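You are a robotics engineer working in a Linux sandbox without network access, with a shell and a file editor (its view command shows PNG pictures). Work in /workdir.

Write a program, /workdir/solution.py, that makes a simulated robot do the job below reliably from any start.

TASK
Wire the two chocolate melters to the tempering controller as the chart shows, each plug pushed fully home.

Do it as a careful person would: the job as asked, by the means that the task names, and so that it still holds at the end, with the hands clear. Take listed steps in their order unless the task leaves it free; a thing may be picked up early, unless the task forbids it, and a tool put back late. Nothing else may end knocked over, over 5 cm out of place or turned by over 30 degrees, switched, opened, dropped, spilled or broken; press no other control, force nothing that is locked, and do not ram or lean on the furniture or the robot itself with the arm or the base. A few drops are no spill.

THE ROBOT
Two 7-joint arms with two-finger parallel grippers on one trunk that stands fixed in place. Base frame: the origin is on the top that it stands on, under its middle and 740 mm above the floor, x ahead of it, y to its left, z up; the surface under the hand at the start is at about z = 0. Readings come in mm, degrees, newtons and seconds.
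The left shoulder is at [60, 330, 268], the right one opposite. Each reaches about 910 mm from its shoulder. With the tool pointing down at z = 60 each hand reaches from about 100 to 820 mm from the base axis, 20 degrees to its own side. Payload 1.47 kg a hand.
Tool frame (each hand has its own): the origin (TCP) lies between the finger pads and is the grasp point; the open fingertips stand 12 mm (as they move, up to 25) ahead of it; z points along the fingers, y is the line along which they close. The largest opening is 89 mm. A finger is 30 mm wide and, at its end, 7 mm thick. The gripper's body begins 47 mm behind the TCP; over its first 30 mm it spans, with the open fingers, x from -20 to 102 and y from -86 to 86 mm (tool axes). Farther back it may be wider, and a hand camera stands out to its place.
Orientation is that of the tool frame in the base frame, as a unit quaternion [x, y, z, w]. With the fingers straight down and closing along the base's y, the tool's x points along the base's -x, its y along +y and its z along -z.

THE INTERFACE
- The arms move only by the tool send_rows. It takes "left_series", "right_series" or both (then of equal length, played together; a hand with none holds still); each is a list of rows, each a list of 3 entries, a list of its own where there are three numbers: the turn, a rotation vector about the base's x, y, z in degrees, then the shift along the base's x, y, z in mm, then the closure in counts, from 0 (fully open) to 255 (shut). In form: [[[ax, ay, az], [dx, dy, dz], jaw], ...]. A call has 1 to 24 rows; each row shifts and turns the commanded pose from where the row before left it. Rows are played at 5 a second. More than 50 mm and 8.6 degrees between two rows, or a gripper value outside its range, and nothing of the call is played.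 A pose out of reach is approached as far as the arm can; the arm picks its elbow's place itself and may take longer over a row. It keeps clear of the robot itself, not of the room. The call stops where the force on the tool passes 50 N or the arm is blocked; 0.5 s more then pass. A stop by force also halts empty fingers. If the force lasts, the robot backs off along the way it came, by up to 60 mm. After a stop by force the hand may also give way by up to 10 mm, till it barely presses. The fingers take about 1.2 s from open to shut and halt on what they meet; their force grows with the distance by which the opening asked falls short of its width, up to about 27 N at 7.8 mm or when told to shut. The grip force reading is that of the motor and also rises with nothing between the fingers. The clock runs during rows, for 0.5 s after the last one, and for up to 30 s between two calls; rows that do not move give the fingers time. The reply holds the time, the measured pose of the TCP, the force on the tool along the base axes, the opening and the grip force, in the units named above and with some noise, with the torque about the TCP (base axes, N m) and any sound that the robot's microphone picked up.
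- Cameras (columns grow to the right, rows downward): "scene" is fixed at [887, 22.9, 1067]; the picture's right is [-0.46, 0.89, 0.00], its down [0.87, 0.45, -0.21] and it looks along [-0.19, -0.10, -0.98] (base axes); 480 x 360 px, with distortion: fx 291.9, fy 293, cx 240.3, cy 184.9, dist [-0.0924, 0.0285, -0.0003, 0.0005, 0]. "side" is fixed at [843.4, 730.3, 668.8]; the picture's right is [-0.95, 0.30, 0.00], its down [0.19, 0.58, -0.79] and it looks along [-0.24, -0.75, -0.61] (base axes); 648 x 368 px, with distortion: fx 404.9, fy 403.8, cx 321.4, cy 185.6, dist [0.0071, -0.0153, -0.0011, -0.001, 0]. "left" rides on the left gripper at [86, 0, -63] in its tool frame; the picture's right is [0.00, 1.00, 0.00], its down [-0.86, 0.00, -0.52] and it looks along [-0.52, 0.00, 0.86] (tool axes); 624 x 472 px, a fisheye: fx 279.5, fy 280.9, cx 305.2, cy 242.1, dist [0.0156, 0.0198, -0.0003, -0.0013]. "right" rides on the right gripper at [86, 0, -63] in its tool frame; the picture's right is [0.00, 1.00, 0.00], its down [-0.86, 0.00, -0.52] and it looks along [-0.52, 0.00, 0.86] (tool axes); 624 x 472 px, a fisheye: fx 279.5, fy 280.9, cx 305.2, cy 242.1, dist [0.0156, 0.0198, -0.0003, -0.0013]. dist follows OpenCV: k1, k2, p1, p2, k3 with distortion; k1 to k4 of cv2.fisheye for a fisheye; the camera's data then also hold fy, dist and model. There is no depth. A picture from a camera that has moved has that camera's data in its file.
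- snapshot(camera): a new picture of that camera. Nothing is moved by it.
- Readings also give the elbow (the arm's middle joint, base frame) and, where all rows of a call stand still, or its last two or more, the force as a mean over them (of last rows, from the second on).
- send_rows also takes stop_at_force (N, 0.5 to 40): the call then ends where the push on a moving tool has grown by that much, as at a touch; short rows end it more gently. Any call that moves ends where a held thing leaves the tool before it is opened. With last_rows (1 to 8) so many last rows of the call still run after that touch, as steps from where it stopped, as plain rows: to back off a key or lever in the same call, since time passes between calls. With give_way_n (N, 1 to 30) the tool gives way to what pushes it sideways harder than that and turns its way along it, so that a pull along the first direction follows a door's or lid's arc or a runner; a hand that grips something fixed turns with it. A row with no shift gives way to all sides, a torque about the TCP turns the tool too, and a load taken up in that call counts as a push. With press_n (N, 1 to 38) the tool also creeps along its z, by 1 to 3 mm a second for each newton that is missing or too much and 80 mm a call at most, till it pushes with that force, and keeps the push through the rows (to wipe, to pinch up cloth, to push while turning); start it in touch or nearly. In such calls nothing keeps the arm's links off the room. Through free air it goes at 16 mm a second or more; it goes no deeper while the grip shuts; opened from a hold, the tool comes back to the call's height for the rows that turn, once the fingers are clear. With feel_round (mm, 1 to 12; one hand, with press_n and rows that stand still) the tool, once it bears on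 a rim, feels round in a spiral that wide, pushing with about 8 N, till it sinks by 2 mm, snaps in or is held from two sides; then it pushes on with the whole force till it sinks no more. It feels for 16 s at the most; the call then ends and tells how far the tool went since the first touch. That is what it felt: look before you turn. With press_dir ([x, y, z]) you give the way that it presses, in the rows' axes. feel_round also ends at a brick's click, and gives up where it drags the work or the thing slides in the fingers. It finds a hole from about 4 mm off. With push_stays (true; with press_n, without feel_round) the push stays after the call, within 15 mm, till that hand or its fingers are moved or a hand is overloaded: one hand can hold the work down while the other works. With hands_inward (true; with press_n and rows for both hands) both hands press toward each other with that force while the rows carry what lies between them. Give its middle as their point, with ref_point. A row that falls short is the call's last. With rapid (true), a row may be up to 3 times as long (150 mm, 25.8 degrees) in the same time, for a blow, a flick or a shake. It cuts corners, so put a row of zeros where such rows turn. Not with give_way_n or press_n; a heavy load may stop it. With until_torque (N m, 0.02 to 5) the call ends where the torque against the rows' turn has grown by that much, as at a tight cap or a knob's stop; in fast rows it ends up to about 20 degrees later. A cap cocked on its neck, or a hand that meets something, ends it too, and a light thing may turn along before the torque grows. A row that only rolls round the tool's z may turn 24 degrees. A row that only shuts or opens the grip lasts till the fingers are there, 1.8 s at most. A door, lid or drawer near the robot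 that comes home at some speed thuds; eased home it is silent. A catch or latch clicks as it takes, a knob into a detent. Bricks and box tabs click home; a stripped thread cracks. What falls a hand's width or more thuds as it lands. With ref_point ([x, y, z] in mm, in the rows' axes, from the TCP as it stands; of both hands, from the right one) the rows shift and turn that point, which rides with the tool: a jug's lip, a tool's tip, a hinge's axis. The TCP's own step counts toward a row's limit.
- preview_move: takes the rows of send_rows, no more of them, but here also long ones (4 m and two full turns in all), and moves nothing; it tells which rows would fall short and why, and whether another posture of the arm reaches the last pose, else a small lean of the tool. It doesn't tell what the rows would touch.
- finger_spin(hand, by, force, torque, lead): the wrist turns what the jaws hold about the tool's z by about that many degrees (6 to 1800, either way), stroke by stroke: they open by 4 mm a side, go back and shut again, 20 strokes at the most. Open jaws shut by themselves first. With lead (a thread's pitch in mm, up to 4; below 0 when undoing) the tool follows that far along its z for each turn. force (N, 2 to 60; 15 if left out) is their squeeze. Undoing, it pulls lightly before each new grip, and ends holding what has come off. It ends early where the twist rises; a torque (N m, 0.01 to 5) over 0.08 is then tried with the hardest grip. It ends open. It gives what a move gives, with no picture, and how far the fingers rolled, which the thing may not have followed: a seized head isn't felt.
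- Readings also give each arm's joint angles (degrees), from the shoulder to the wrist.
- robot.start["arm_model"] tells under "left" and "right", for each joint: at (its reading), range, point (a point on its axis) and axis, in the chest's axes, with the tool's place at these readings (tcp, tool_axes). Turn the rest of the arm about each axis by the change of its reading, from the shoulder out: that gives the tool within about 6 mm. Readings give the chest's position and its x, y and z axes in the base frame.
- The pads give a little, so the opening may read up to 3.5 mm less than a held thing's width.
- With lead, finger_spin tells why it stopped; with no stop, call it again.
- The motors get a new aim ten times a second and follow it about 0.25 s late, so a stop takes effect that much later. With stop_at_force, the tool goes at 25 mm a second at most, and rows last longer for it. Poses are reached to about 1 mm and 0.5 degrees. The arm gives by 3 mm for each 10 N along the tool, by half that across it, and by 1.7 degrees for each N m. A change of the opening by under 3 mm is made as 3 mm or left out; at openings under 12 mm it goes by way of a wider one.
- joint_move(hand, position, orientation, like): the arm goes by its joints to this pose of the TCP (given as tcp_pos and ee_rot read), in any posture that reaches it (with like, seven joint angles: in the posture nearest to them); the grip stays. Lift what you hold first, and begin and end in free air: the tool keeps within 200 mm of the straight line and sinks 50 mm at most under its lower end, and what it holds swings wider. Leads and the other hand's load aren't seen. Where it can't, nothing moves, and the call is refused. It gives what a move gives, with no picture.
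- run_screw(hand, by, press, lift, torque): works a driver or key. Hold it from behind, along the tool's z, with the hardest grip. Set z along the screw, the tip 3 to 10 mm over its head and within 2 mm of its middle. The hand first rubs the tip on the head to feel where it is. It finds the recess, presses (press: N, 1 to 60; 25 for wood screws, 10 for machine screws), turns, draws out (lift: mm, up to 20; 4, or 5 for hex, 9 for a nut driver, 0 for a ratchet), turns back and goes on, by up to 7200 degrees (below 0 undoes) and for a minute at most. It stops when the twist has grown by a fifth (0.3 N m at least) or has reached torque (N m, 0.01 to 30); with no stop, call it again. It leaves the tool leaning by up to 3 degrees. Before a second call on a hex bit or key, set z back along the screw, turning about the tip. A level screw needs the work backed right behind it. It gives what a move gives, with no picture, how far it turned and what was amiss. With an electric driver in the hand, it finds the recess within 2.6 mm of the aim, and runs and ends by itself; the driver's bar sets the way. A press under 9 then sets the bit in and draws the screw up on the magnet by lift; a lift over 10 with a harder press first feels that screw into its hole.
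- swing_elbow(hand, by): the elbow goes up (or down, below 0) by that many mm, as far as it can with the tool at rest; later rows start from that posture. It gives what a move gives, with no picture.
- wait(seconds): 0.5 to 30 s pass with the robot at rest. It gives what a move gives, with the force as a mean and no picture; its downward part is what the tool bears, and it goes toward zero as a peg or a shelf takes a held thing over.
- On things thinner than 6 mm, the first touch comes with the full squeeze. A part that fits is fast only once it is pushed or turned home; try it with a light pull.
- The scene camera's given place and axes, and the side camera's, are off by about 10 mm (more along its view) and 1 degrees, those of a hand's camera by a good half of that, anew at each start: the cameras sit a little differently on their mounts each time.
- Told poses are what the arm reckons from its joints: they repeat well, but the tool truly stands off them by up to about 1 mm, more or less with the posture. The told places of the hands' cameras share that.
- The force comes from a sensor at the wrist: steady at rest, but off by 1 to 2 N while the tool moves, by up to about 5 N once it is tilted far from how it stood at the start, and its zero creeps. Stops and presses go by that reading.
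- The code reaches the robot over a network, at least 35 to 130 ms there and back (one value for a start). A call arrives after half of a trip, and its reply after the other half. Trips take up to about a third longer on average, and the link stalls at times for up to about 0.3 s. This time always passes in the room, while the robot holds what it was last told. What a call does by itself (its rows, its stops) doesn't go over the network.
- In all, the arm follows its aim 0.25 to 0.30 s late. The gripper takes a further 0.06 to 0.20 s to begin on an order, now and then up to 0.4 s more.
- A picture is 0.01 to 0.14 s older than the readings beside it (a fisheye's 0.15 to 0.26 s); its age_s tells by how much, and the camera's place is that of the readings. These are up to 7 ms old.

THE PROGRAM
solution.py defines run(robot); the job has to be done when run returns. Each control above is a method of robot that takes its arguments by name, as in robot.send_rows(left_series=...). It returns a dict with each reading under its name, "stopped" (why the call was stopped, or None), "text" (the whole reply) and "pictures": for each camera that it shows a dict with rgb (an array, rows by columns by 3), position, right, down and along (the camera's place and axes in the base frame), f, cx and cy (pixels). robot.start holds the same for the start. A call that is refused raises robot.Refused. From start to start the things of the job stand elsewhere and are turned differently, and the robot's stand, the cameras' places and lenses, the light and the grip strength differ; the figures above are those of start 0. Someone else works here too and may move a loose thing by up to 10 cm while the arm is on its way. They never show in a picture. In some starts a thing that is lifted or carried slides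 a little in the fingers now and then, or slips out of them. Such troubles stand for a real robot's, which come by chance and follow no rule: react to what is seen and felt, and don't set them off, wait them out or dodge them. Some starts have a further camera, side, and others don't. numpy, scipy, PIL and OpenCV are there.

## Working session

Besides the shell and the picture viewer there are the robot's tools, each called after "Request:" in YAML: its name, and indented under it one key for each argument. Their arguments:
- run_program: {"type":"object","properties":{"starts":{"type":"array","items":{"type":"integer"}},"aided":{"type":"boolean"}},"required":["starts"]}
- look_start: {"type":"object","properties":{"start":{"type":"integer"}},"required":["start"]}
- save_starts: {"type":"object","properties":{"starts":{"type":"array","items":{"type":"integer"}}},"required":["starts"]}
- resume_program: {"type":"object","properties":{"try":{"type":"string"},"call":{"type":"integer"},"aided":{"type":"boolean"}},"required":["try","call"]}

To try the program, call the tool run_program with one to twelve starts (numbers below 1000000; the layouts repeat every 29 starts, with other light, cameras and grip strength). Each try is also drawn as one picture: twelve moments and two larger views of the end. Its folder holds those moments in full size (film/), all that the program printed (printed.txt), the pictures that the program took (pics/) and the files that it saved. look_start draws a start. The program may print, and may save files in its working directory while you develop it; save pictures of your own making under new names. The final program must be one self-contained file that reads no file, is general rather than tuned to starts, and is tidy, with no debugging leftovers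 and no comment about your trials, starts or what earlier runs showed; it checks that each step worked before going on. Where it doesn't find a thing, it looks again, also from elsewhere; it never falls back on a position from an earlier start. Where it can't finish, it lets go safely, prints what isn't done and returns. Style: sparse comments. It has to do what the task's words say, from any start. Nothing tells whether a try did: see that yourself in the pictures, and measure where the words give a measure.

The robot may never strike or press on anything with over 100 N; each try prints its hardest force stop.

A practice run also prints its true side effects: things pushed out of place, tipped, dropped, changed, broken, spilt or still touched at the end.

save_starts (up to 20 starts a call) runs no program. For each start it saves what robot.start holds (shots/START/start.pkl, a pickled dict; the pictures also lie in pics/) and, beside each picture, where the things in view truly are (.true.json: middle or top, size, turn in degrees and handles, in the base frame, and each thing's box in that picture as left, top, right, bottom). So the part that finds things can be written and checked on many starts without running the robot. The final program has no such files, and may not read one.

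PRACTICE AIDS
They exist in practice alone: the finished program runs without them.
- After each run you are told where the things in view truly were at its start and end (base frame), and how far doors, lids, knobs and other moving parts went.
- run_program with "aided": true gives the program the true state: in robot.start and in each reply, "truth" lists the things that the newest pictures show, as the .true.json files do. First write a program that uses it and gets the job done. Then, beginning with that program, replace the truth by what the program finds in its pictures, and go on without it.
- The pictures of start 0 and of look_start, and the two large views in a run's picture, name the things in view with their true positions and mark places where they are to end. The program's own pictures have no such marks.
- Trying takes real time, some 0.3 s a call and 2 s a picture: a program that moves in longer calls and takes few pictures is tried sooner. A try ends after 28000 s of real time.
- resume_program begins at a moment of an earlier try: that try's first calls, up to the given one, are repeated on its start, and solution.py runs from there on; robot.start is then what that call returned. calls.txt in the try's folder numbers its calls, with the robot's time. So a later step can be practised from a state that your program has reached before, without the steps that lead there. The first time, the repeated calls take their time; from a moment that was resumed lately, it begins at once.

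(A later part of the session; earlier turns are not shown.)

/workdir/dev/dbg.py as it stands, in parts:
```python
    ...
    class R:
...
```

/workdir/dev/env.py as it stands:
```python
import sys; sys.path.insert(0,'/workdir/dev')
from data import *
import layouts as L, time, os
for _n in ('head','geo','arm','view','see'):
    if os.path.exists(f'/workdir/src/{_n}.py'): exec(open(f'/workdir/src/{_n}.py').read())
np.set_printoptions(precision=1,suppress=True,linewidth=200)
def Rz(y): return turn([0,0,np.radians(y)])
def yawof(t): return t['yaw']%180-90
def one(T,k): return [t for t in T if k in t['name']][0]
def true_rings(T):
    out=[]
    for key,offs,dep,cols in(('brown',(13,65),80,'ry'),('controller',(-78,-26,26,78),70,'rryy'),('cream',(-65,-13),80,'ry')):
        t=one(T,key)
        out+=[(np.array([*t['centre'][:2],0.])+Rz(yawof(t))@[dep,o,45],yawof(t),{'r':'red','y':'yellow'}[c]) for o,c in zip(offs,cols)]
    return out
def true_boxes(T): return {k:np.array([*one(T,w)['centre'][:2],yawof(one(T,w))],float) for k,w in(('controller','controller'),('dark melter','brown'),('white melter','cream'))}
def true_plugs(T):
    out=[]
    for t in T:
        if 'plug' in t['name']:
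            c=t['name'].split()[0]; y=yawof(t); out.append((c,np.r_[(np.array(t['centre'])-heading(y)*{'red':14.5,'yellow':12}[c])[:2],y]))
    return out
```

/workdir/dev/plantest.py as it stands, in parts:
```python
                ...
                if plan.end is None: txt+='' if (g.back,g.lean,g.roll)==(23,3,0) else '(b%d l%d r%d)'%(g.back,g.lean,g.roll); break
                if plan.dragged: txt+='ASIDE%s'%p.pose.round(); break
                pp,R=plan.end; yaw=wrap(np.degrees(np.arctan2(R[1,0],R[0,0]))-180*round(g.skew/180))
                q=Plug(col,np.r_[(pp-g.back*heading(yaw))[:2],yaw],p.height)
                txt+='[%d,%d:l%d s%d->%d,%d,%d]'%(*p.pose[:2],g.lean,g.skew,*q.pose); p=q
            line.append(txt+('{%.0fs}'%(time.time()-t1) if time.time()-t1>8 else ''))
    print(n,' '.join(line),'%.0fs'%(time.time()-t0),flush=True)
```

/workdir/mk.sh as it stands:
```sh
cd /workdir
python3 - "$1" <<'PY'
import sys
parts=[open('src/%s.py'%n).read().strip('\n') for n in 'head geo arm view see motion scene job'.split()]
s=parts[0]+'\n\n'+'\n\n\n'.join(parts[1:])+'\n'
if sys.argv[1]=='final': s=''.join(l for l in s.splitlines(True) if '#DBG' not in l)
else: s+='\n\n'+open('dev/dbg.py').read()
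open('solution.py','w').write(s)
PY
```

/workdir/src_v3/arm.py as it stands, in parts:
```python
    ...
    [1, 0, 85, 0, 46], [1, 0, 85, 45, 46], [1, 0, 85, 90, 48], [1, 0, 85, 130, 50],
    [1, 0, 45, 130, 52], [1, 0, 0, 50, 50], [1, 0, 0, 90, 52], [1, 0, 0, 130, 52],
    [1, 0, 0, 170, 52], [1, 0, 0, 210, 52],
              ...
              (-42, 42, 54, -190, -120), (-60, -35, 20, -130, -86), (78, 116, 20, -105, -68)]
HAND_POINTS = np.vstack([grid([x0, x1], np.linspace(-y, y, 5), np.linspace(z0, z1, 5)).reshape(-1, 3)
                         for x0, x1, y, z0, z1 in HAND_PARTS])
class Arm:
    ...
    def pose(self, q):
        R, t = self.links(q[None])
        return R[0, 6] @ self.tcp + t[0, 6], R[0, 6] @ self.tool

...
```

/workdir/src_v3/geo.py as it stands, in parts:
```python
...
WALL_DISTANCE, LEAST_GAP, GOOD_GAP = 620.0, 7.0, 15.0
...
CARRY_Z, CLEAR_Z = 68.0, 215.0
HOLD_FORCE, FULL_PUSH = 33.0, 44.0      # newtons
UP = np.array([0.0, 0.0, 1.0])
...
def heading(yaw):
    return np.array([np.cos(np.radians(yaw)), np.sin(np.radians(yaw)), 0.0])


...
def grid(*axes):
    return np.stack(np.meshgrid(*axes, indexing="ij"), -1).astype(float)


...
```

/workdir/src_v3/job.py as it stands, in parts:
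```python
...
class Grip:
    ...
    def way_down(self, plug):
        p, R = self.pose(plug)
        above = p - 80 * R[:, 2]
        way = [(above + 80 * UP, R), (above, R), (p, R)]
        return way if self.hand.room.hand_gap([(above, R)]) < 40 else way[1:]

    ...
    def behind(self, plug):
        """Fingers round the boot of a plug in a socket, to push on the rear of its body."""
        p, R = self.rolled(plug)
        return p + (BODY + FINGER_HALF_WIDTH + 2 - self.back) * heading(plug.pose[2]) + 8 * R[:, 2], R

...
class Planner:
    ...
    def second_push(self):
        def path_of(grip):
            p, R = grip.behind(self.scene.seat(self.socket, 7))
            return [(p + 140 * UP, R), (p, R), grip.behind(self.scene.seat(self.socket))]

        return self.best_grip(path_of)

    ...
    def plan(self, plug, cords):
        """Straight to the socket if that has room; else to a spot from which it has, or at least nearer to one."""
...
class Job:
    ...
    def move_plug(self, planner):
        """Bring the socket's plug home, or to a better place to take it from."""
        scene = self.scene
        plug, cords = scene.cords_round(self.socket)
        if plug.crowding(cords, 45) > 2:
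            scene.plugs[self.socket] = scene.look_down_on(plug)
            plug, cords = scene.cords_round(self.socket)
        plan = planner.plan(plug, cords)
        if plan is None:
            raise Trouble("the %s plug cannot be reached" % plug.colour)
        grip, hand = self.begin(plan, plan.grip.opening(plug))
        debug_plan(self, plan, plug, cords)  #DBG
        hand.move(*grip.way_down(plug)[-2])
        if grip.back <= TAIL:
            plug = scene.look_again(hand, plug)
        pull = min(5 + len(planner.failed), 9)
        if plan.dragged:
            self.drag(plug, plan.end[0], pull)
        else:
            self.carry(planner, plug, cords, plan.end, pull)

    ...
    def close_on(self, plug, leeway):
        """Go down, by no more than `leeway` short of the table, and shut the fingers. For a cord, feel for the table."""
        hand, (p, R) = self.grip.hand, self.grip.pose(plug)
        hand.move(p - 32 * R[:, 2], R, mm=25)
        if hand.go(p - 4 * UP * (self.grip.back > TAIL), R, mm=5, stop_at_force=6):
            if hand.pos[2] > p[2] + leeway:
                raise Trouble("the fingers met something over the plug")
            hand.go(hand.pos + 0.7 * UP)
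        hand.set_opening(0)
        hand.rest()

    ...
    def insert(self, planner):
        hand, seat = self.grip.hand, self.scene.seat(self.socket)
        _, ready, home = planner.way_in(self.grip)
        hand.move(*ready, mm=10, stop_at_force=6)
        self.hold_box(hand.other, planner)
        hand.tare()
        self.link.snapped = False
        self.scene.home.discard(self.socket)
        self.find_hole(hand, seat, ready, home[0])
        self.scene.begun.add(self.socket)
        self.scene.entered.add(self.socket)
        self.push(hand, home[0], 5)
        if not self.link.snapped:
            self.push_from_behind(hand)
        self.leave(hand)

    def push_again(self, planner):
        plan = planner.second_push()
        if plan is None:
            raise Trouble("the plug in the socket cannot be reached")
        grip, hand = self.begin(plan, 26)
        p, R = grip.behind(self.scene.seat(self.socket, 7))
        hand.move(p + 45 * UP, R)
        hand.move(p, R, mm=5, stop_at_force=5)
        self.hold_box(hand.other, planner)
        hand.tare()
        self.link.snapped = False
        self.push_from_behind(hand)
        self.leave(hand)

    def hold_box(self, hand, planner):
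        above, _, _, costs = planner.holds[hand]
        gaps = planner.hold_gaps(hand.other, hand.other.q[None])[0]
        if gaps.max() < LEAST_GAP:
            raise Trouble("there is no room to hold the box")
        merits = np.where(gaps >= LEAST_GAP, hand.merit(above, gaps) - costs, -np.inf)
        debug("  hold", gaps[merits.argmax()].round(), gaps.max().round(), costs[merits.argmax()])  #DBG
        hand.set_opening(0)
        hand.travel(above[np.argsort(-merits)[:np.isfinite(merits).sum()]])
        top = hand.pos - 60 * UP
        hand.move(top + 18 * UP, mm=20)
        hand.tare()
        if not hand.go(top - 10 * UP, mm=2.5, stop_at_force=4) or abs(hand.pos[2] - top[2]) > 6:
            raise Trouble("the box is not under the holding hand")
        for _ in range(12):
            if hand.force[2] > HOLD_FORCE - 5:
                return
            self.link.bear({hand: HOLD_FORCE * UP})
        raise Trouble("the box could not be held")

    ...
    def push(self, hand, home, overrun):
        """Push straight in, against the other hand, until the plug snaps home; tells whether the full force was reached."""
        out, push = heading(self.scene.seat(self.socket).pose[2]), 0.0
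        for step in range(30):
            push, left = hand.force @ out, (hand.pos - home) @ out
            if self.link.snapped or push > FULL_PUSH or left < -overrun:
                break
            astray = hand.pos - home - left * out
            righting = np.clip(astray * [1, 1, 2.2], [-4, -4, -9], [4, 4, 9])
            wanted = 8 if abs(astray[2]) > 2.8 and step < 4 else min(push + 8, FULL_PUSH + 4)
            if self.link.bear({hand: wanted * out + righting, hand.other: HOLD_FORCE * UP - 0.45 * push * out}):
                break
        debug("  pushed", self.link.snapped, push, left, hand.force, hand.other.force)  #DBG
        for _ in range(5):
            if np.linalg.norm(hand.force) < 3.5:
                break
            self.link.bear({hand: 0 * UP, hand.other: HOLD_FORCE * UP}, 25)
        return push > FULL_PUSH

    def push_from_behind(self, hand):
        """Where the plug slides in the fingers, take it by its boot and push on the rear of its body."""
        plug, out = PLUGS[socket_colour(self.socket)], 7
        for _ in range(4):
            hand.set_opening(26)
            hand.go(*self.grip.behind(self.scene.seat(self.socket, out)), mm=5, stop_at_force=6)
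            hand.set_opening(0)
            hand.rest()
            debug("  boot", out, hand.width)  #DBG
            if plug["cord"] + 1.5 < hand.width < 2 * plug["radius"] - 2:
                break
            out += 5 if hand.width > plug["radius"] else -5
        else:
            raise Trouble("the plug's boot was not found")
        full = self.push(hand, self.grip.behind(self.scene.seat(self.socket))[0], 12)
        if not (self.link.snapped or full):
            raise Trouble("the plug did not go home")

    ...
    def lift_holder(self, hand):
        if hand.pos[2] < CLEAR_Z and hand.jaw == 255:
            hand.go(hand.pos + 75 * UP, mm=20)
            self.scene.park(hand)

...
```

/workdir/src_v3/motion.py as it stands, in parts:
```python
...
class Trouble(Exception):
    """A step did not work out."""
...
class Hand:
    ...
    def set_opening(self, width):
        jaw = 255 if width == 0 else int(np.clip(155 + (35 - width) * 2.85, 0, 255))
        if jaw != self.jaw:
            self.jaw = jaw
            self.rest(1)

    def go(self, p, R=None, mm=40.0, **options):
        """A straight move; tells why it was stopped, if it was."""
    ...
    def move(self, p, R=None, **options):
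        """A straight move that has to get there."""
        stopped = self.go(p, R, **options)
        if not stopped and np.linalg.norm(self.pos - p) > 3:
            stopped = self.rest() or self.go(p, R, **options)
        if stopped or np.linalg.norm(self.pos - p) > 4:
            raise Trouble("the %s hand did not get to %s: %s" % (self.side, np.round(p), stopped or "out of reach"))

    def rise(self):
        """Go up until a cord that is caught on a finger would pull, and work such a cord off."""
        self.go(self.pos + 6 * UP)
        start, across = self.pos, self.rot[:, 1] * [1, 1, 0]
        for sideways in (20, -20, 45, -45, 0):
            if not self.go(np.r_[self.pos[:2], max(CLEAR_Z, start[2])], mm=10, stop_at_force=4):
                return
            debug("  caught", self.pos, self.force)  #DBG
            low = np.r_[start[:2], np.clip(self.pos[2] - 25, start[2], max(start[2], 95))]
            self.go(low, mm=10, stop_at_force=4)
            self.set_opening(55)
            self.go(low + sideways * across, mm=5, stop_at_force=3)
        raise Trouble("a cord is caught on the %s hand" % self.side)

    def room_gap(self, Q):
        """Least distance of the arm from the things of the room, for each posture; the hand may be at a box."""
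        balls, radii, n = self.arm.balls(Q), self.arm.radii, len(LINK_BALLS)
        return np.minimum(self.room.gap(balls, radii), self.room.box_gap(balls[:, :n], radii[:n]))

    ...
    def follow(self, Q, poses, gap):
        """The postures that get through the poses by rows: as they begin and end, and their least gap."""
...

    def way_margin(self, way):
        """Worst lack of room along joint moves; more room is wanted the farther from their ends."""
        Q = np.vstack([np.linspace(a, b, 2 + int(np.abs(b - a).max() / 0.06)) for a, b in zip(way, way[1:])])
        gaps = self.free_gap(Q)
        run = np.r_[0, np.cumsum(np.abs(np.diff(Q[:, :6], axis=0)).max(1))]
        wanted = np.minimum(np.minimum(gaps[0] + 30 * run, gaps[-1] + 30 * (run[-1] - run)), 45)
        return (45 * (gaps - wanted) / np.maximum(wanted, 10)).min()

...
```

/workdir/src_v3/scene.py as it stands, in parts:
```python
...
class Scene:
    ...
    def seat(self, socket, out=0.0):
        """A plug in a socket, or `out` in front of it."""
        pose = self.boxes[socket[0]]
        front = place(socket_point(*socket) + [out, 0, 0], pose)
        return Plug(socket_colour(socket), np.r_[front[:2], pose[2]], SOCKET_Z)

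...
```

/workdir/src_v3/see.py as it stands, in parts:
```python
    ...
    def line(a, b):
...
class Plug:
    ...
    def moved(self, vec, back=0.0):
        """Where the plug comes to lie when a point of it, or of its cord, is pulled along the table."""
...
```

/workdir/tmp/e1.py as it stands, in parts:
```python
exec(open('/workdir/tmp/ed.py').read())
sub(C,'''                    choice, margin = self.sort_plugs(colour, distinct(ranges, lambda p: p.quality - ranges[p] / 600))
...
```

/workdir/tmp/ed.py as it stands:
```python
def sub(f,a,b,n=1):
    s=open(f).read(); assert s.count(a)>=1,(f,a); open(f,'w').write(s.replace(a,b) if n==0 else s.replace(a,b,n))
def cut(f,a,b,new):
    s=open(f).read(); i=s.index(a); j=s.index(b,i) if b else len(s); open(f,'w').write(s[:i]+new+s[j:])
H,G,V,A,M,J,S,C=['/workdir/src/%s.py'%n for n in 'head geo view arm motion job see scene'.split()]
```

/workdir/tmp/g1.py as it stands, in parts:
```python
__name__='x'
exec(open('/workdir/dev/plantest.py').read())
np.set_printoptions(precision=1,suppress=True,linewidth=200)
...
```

```bash
cd /workdir; export OMP_NUM_THREADS=1 OPENBLAS_NUM_THREADS=1
cat > tmp/e2.py <<'EOF'
exec(open('/workdir/tmp/ed.py').read())
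sub(A,'''[1, 0, 0, 90, 52], [1, 0, 0, 130, 52],''','''[1, 0, 0, 90, 52], [1, 0, -20, 128, 52], [1, 0, 0, 130, 52],''')
sub(A,'''grid([x0, x1], np.linspace(-y, y, 5), np.linspace(z0, z1, 5))''','''grid(np.linspace(x0, x1, 5), np.linspace(-y, y, 9), np.linspace(z0, z1, 3))''')
sub(M,'''        self.go(self.pos + 6 * UP)
        start, across = self.pos, self.rot[:, 1] * [1, 1, 0]
        for sideways in (20, -20, 45, -45, 0):
            if not self.go(np.r_[self.pos[:2], max(CLEAR_Z, start[2])], mm=10, stop_at_force=4):
                return
''','''        self.go(self.pos + 6 * UP)
        start, across = self.pos, self.rot[:, 1] * [1, 1, 0]
        for sideways in (20, -20, 45, -45, 0):
            tops = [np.r_[self.pos[:2], max(z, start[2])] for z in np.arange(CLEAR_Z, 90, -20)]
            if not self.go(next((top for top in tops if self.has_room(top, self.rot)), tops[-1]), mm=10, stop_at_force=4):
                return
''')
sub(M,'''    def way_margin(self, way):''','''    def has_room(self, p, R):
        """Whether the arm gets from here to a pose by rows, and no nearer to anything than it should or already is."""
        slack = max(LEAST_GAP + 3 - self.room_gap(self.q[None])[0], 0)
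        return len(self.follow(self.q[None], [(self.pos, self.rot), (p, R)], lambda Q: self.room_gap(Q) + slack)[0]) > 0

    def way_margin(self, way):''')
sub(J,'''        hand.move(*grip.way_down(plug)[-2])
''','''        hand.move(*grip.way_down(plug)[-2], stop_at_force=8)
''')
sub(J,'''hand.move(p - 32 * R[:, 2], R, mm=25)''','''hand.move(p - 32 * R[:, 2], R, mm=10, stop_at_force=8)''')
sub(J,'''        hand.move(p + 45 * UP, R)
        hand.move(p, R, mm=5, stop_at_force=5)
''','''        hand.move(p, R, mm=10, stop_at_force=5)
''')
sub(J,'''hand.move(top + 18 * UP, mm=20)''','''hand.move(top + 18 * UP, mm=10, stop_at_force=8)''')
sub(J,'''hand.go(hand.pos + 75 * UP, mm=20)''','''hand.go(hand.pos + 65 * UP, mm=20)''')
sub(J,'''        self.scene.begun.add(self.socket)
        self.scene.entered.add(self.socket)
        self.push(hand, home[0], 5)
        if not self.link.snapped:
''','''        self.scene.begun.add(self.socket)
        if self.push(hand, home[0], 5) < 5 and not self.link.snapped:
            raise Trouble("the plug gave way in the fingers")
        self.scene.entered.add(self.socket)
        if not self.link.snapped:
''')
sub(J,'''until the plug snaps home; tells whether the full force was reached."""
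        out, push = heading(self.scene.seat(self.socket).pose[2]), 0.0
''','''until the plug snaps home; tells the most force that it took."""
        out, most = heading(self.scene.seat(self.socket).pose[2]), 0.0
''')
sub(J,'''            if self.link.snapped or push > FULL_PUSH or left < -overrun:
''','''            most = max(most, push)
            if self.link.snapped or push > FULL_PUSH or left < -overrun:
''')
sub(J,'''        return push > FULL_PUSH
''','''        return most
''')
sub(J,'''        for _ in range(4):
            hand.set_opening(26)
            hand.go(*self.grip.behind(self.scene.seat(self.socket, out)), mm=5, stop_at_force=6)
''','''        for _ in range(4):
            boot = self.grip.behind(self.scene.seat(self.socket, out))
            if not hand.has_room(*boot):
                raise Trouble("there is no room behind the plug")
            hand.set_opening(26)
            hand.go(*boot, mm=5, stop_at_force=6)
''')
sub(J,'''        full = self.push(hand, self.grip.behind(self.scene.seat(self.socket))[0], 12)
        if not (self.link.snapped or full):
''','''        if self.push(hand, self.grip.behind(self.scene.seat(self.socket))[0], 12) < FULL_PUSH and not self.link.snapped:
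''')
EOF
python3 tmp/e2.py; bash mk.sh dev; grep -n "touch\b" runs/02[01]*/debug.txt | wc -l; grep -B2 -A8 "pushed False" runs/02[01]*/debug.txt | grep -E "touch|felt|pushed|boot|socket [0-9]:" | cut -c6-150
```

```text
128
020_start1019/debug.txt-  felt 4.59 [4.6 0.8 1.5]
020_start1019/debug.txt:  pushed False 15.50 3.39 [1.6 0.9 0.1] [ 0.8 -1.8 -6.7]
020_start1019/debug.txt-  boot 7 7.20
020_start1019/debug.txt-  pushed True 33.10 5.21 [0.4 0.6 0.4] [ 0.6 -2.3 -5.8]
020_start1019/debug.txt-  felt 0.92 [ 0.9 -1.6  0.3]
020_start1019/debug.txt:  pushed False 10.81 0.52 [0.3 0.3 0.1] [ 1.5 -2.4 -4.3]
020_start1019/debug.txt-  boot 7 6.80
020_start1019/debug.txt:  pushed False 9.40 6.73 [-0.2 -0.1 -0.2] [ 1.  -1.5 -2.8]
020_start1019/debug.txt-controller, socket 1: the plug did not go home
020_start1020/debug.txt-  touch 11.53 14.00
020_start1020/debug.txt-  felt 8.21 [8.2 0.3 5. ]
020_start1020/debug.txt:  pushed False 28.54 -6.20 [28.3  4.4  4.2] [-15.7  -0.3  33.1]
020_start1020/debug.txt-  boot 7 0.00
020_start1020/debug.txt-  boot 2 0.00
020_start1020/debug.txt-  boot -3 0.00
020_start1020/debug.txt-  boot -8 0.00
020_start1020/debug.txt-controller, socket 4: the plug's boot was not found
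020_start1024/debug.txt-  touch 8.06 9.50
020_start1024/debug.txt-  felt 5.14 [5.1 1.  1.6]
020_start1024/debug.txt:  pushed False 30.14 -9.46 [30.2 -0.1  4.1] [-14.5  -0.4  32.8]
020_start1024/debug.txt-  boot 7 7.20
020_start1024/debug.txt-  pushed True 23.73 -4.14 [23.8 -0.4 -1.4] [-13.1  -0.1  34.1]
020_start1026/debug.txt-  touch 12.72 14.00
020_start1026/debug.txt-  felt 7.50 [ 7.5 -0.2  3.7]
020_start1026/debug.txt:  pushed False 45.08 -2.41 [44.8  6.2 -1.2] [-16.8  -0.4  34.2]
020_start1026/debug.txt-  boot 7 8.50
020_start1026/debug.txt-  pushed True 15.00 -1.47 [15.   0.4 -0.5] [-10.3   0.8  36.8]
020_start1031/debug.txt-  felt 6.55 [ 6.5 -0.7  0.6]
020_start1031/debug.txt:  pushed False 10.70 5.85 [ 0.2 -0.5  0.4] [-1.1 -0.3  1.6]
020_start1031/debug.txt-  boot 7 8.10
020_start1031/debug.txt:  pushed False 10.60 6.47 [ 0.8 -0.9  0.3] [-1.2  0.1  2. ]
020_start1031/debug.txt-controller, socket 3: the plug did not go home
021_start1018/debug.txt-  touch 8.29 9.50
021_start1018/debug.txt-  felt -3.58 [-3.6 -0.9  2.5]
021_start1018/debug.txt:  pushed False 23.98 -5.71 [24.   0.7  4.5] [-6.4 -1.1 30.8]
021_start1018/debug.txt-  boot 7 3.20
021_start1018/debug.txt-  boot 2 3.20
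021_start1018/debug.txt-  boot -3 6.80
021_start1018/debug.txt-  pushed True 14.31 -5.01 [14.3  0.7  0. ] [-3.2 -1.8 32.8]
021_start1020/debug.txt-  touch 13.06 14.00
021_start1020/debug.txt-  felt 8.25 [8.3 1.4 6.5]
021_start1020/debug.txt:  pushed False 16.55 -10.10 [15.9  8.3  3.8] [-13.4  -0.5  32.8]
021_start1020/debug.txt-  boot 7 6.80
021_start1020/debug.txt-  pushed True 22.84 1.95 [22.5  4.9  2.3] [-9.9 -0.2 32.5]
021_start1020/debug.txt-  touch 8.26 9.50
021_start1020/debug.txt-  felt 5.52 [5.5 0.1 3.8]
021_start1020/debug.txt:  pushed False 30.49 -5.50 [30.2  4.7  8.1] [-15.1  -0.5  33.1]
021_start1020/debug.txt-  boot 7 7.30
021_start1020/debug.txt-  pushed True 11.37 2.86 [11.2  2.5  0. ] [-3.9 -0.4 33.8]
021_start1022/debug.txt-  touch 13.90 14.00
021_start1022/debug.txt-  felt 10.77 [10.8 -1.3  4.6]
021_start1022/debug.txt:  pushed False 30.84 -6.61 [30.8  1.9  1. ] [-15.5  -2.9  36.6]
021_start1022/debug.txt-  boot 7 8.60
021_start1022/debug.txt-  pushed True 30.77 -0.29 [30.7  3.1  6.4] [-11.    1.1  30.4]
021_start1023/debug.txt-  touch 14.28 14.00
021_start1023/debug.txt-  felt -5.91 [-5.9  0.8  4.9]
021_start1023/debug.txt:  pushed False 1.52 -5.91 [ 1.5  0.3 -0.2] [-0.3  0.1  0.4]
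021_start1023/debug.txt-  boot 7 0.00
021_start1023/debug.txt-  boot 2 0.00
021_start1023/debug.txt-  boot -3 0.00
021_start1023/debug.txt-  boot -8 0.00
021_start1023/debug.txt-dark melter, socket 2: the plug's boot was not found
```

```bash
cd /workdir; export OMP_NUM_THREADS=1 OPENBLAS_NUM_THREADS=1
python3 - <<'EOF'
s=open('dev/plantest.py').read()
s=s.replace("""            line.append(txt+""","""            sp=pl.second_push(); txt+='' if sp and sp.gap>12 else '<2nd %s>'%(sp and int(sp.gap))
            line.append(txt+""")
open('dev/plantest.py','w').write(s)
EOF
cd tmp; (python3 ../dev/plantest.py 3 24 0 1 2 4 5 6 7 8 9 10 11 12 13 > pt1.txt 2>&1 &); python3 ../dev/plantest.py 14 15 16 17 18 19 20 21 22 23 25 26 27 28 > pt2.txt 2>&1; sleep 100; cat pt1.txt pt2.txt
```

```text
Still running in the background as job /tmp/bash_jobs.1000/af8a0c668273 (pid 6811).
```

```bash
cd /workdir/tmp; ps aux | grep plantest | grep -v grep | wc -l; cat pt1.txt pt2.txt
```

```text
0
3 r14{24s} r15ASIDE[ 599. -401.   15.]{38s} r16[628,-177:l-18 s0->612,-138,5]l25(b23 l-8 r0) l32 l29[646,-60:l-8 s0->618,-142,-5]r13[618,-142:l-8 s0->578,-139,-5]r10{64s} l38 l28(b23 l3 r-15) l33 138s
24 r9(b23 l10 r30){11s} r19ASIDE[ 567. -255.   -9.]{26s} l23[606,-212:l-18 s-20->561,-62,-5]l25 l70[632,-64:l-8 s0->568,132,-9]l25(b23 l10 r0) l47(b23 l3 r18) l38 l38 l26 52s
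0 r45 r33(b23 l10 r0) r22(b23 l-8 r0) l42[610,81:l-8 s0->565,146,0]l33 r22[569,-11:l3 s0->581,-199,-2]r35 l35(b23 l3 r18) l38 l32 22s
1 r25 r27(b23 l3 r-15) r33 r25(b23 l3 r18) r26 r22 l34[719,194:l-8 s0->547,72,-1]r25(b23 l3 r18) l34 14s
2 r10{14s} r19ASIDE[ 720. -179.   31.]{31s} l32[623,-150:l-18 s-20->595,-51,0]l25{23s} l26 l48(b29 l10 r30) l39 l39 l26 73s
4 r35 r36 r39 r40(b23 l3 r18) r52[633,117:l-8 s0->568,-95,6]r34(b23 l10 r0) r62[542,198:l18 s-40->545,101,0]r29 r23[592,262:l-30 s40->545,153,0]r26(b23 l3 r18){20s} l22[604,336:l-8 s-20->545,438,0]l23(b23 l10 r18){13s} 48s
5 r36(b23 l10 r0) r37 r36(b23 l3 r18) r15(b23 l3 r30) r23[595,-16:l-8 s0->564,-194,9]r28(b23 l10 r0) l40(b23 l3 r18) l33 l39 16s
6 r27 r22(b29 l3 r-15) r35(b23 l3 r18) l16[635,-54:l-8 s0->569,135,-7]l25(b23 l10 r0) r17 l36 l32 l27 15s
7 r28 r30(b23 l10 r0) r43(b23 l3 r18) l15[652,-58:l-18 s0->570,133,-12]l31(b23 l10 r0) l17[622,0:l-8 s0->556,-67,4]r28 l32 l30 l26 17s
8 r26(b23 l10 r0) r30(b23 l10 r0) r30 l25[687,-7:l-8 s0->634,84,-3]l25 r27[713,-102:l-8 s0->622,-226,5]r22(b23 l10 r0) l22 l21(b23 l3 r-15) l37 18s
9 r31 r38 r34 r44(b23 l10 r30) r50[617,99:l-8 s0->579,-86,5]r21 l18[614,192:l3 s180->565,151,3]r21(b23 l-8 r0) l17[630,248:l-8 s-20->559,263,3]l21(b23 l10 r18){16s} l21 34s
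10 r24 r24 r32 r19(b23 l10 r30) r15[652,74:l-8 s0->567,-143,1]r24 l35(b23 l3 r18) l50[642,265:l3 s0->549,69,6]r19(b23 l3 r18){9s} l28(b23 l10 r0) 24s
11 r26 r36 r35 r24(b23 l3 r18) r18 l30(b23 l3 r18) l27[566,213:l18 s0->570,78,5]r23(b23 l3 r18) l41 15s
12 r23 r16[635,-223:l3 s0->531,-100,3]l35(b23 l3 r18) r16(b23 l3 r18) l31(b23 l10 r0) l34(b23 l3 r18) l31(b23 l-8 r0) l30(b23 l3 r-15) l27 14s
13 r27 r29 r33[651,-114:l-8 s0->574,-82,0]l23 l20 l15[661,-13:l3 s0->568,-95,3]r25(b23 l10 r0){10s} l30 l29 l38 21s
14 r29 r15(b23 l3 r-15) l21 l38 l23(b23 l3 r18) l26 l26(b23 l3 r-15) l70[758,288:l-8 s0->587,259,6]l32 16s
15 r33 r36 r26 r15[599,38:l3 s0->597,160,-2]l25 r23 l25 l30 l39 18s
16 r20[667,-305:l-8 s0->585,-359,-6]r27(b23 l10 r18){13s} l48[600,-171:l30 s40->545,-83,0]l35(b23 l3 r18) l30 l34(b23 l10 r0) l25(b23 l3 r18) l38 l34 l31 26s
17 r25(b23 l10 r0) r39 r39 l16[623,-10:l-18 s-40->629,124,-9]l23{46s} l16[645,51:l-8 s0->587,29,4]r20{25s} l15[740,150:l-30 s-20->613,67,4]l22(b23 l-8 r0) l15(b29 l3 r-15) l26 86s
18 r30 r39 r39 r42 r33 r40[692,96:l-18 s0->572,-13,-4]r43 r41[627,151:l-18 s0->576,38,-4]r28 l42[659,241:l3 s180->565,323,-3]l27(b23 l10 r18){13s} 30s
19 r37 r26(b23 l10 r0) l23[638,-160:l-18 s0->541,-108,-1]l30 l27 l26(b23 l3 r30) l38 l38(b23 l10 r0) l45 16s
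20 r42 r43 r33 r20(b29 l3 r30) l33[671,-14:l-8 s0->671,-131,-17]r42{9s} l35 l37[774,191:l-8 s0->598,58,1]l27(b23 l3 r-15) l39 23s
21 r29 r16[745,-289:l3 s0->612,-141,-5]r25(b23 l3 r-15) r26 r16[617,-105:l3 s0->615,56,0]l27 r22[693,-38:l-8 s0->656,-244,-1]r36 l27(b23 l3 r18) l28(b23 l3 r18) l30 18s
22 r35 r28(b23 l10 r0) r31(b23 l-8 r0) l47[622,36:l-8 s-40->574,239,-13]l26(b23 l10 r0){23s} l61[643,100:l3 s180->564,-11,35]r21{16s} l28 l38 l23 46s
23 r25 r25(b23 l3 r-15) r39 r43(b23 l3 r18) r33 r15[612,144:l-8 s0->562,-3,-2]r30 l19[661,217:l3 s0->589,188,-2]l19(b29 l10 r18){10s} l31 23s
25 r15[729,-190:l3 s0->570,-123,8]r24 r18 r35 l26(b23 l10 r0) r19[587,61:l3 s0->563,-72,8]r24(b23 l10 r0) l38 l38 l40(b23 l10 r0) 13s
26 r24 r22[685,-228:l3 s140->565,-107,-34]l24(b29 l3 r0){23s} r22[574,-226:l-8 s140->565,-95,-34]l33{21s} l17 l19[612,-22:l3 s0->601,-186,1]r26[601,-186:l-8 s180->584,-367,1]r24(b23 l10 r18){56s} l42 l41 l32 105s
27 r29 r39 r35(b23 l3 r18) r7[621,-73:l-18 s0->588,38,1]l22[588,38:l-8 s0->627,138,1]l40{56s} r39[631,-7:l-30 s40->565,-196,0]r31{19s} l23(b23 l10 r18) l47[604,202:l3 s0->555,68,-1]l18(b23 l3 r-15){45s} l35 128s
28 r25 r42[608,-219:l3 s0->536,-102,1]l25(b23 l3 r18) r32(b23 l3 r18) l23 l27(b23 l3 r30) l29 l28(b23 l3 r-15) l45 15s
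```

```bash
cd /workdir; export OMP_NUM_THREADS=1 OPENBLAS_NUM_THREADS=1
sed -i 's/\[1, 0, -20, 128, 52\]/[1, 0, -12, 126, 51]/' src/arm.py; bash mk.sh dev
cd tmp; (timeout 500 python3 ../dev/plantest.py 3 > pt1.txt 2>&1 &); timeout 500 python3 ../dev/plantest.py 24 2 > pt2.txt 2>&1; sleep 20; cat pt1.txt pt2.txt
```

```text
24 r17(b23 l10 r18) r21ASIDE[ 567. -255.   -9.]{17s} l23[606,-212:l-18 s-20->561,-62,-5]l25 l70[632,-64:l-8 s0->568,132,-9]l25(b23 l10 r0) l47(b23 l3 r18) l38 l38 l31 31s
2 r18 r7[719,-179:l18 s140->675,-143,0]l15[675,-143:l-30 s0->595,-83,0]l22{31s} l32[623,-150:l-18 s-20->595,-51,0]l25{20s} l26 l48(b29 l10 r30) l39 l39 l26 58s
```

```bash
cd /workdir; export OMP_NUM_THREADS=1 OPENBLAS_NUM_THREADS=1
python3 - <<'EOF'
s=open('dev/plantest.py').read()
s=s.replace("""                if plan.dragged: txt+='ASIDE%s'%p.pose.round(); break
""","""                if plan.dragged: q=p.moved(plan.end[0]-g.pose(p)[0],g.back); txt+='[DRAG %d,%d,%d:b%d->%d,%d,%d]'%(*p.pose,g.back,*q.pose); p=q; continue
""")
open('dev/plantest.py','w').write(s)
EOF
cd tmp; cat pt1.txt; pkill -f plantest; (timeout 560 python3 ../dev/plantest.py 3 > pt1.txt 2>&1 &); timeout 500 python3 ../dev/plantest.py 24 > pt2.txt 2>&1; while pgrep -f plantest.py >/dev/null; do sleep 5; done; cat pt1.txt pt2.txt
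```

```text
3 r22 r7[598,-400:l18 s-40->645,-287,5]r8[645,-287:l-18 s0->606,-70,5]l34(b23 l3 r18){62s} r16[628,-177:l-18 s0->612,-138,5]l25(b23 l-8 r0) l34 l21[646,-60:l-8 s0->636,-164,-5]r15[636,-164:l-18 s0->649,-245,-5]r8[649,-245:l-8 s0->663,-307,-5]r11[663,-307:l-18 s40->615,-403,-5]r10{113s} l38 l28(b23 l3 r-15) l33 187s
24 r17(b23 l10 r18) r21[DRAG 566,-254,-9:b74->606,-258,-5]l11[606,-258:l-30 s-40->556,-114,-5]l35(b23 l3 r18){38s} l23[606,-212:l-18 s-20->561,-62,-5]l25 l70[632,-64:l-8 s0->568,132,-9]l25(b23 l10 r0) l47(b23 l3 r18) l38 l38 l31 52s
```

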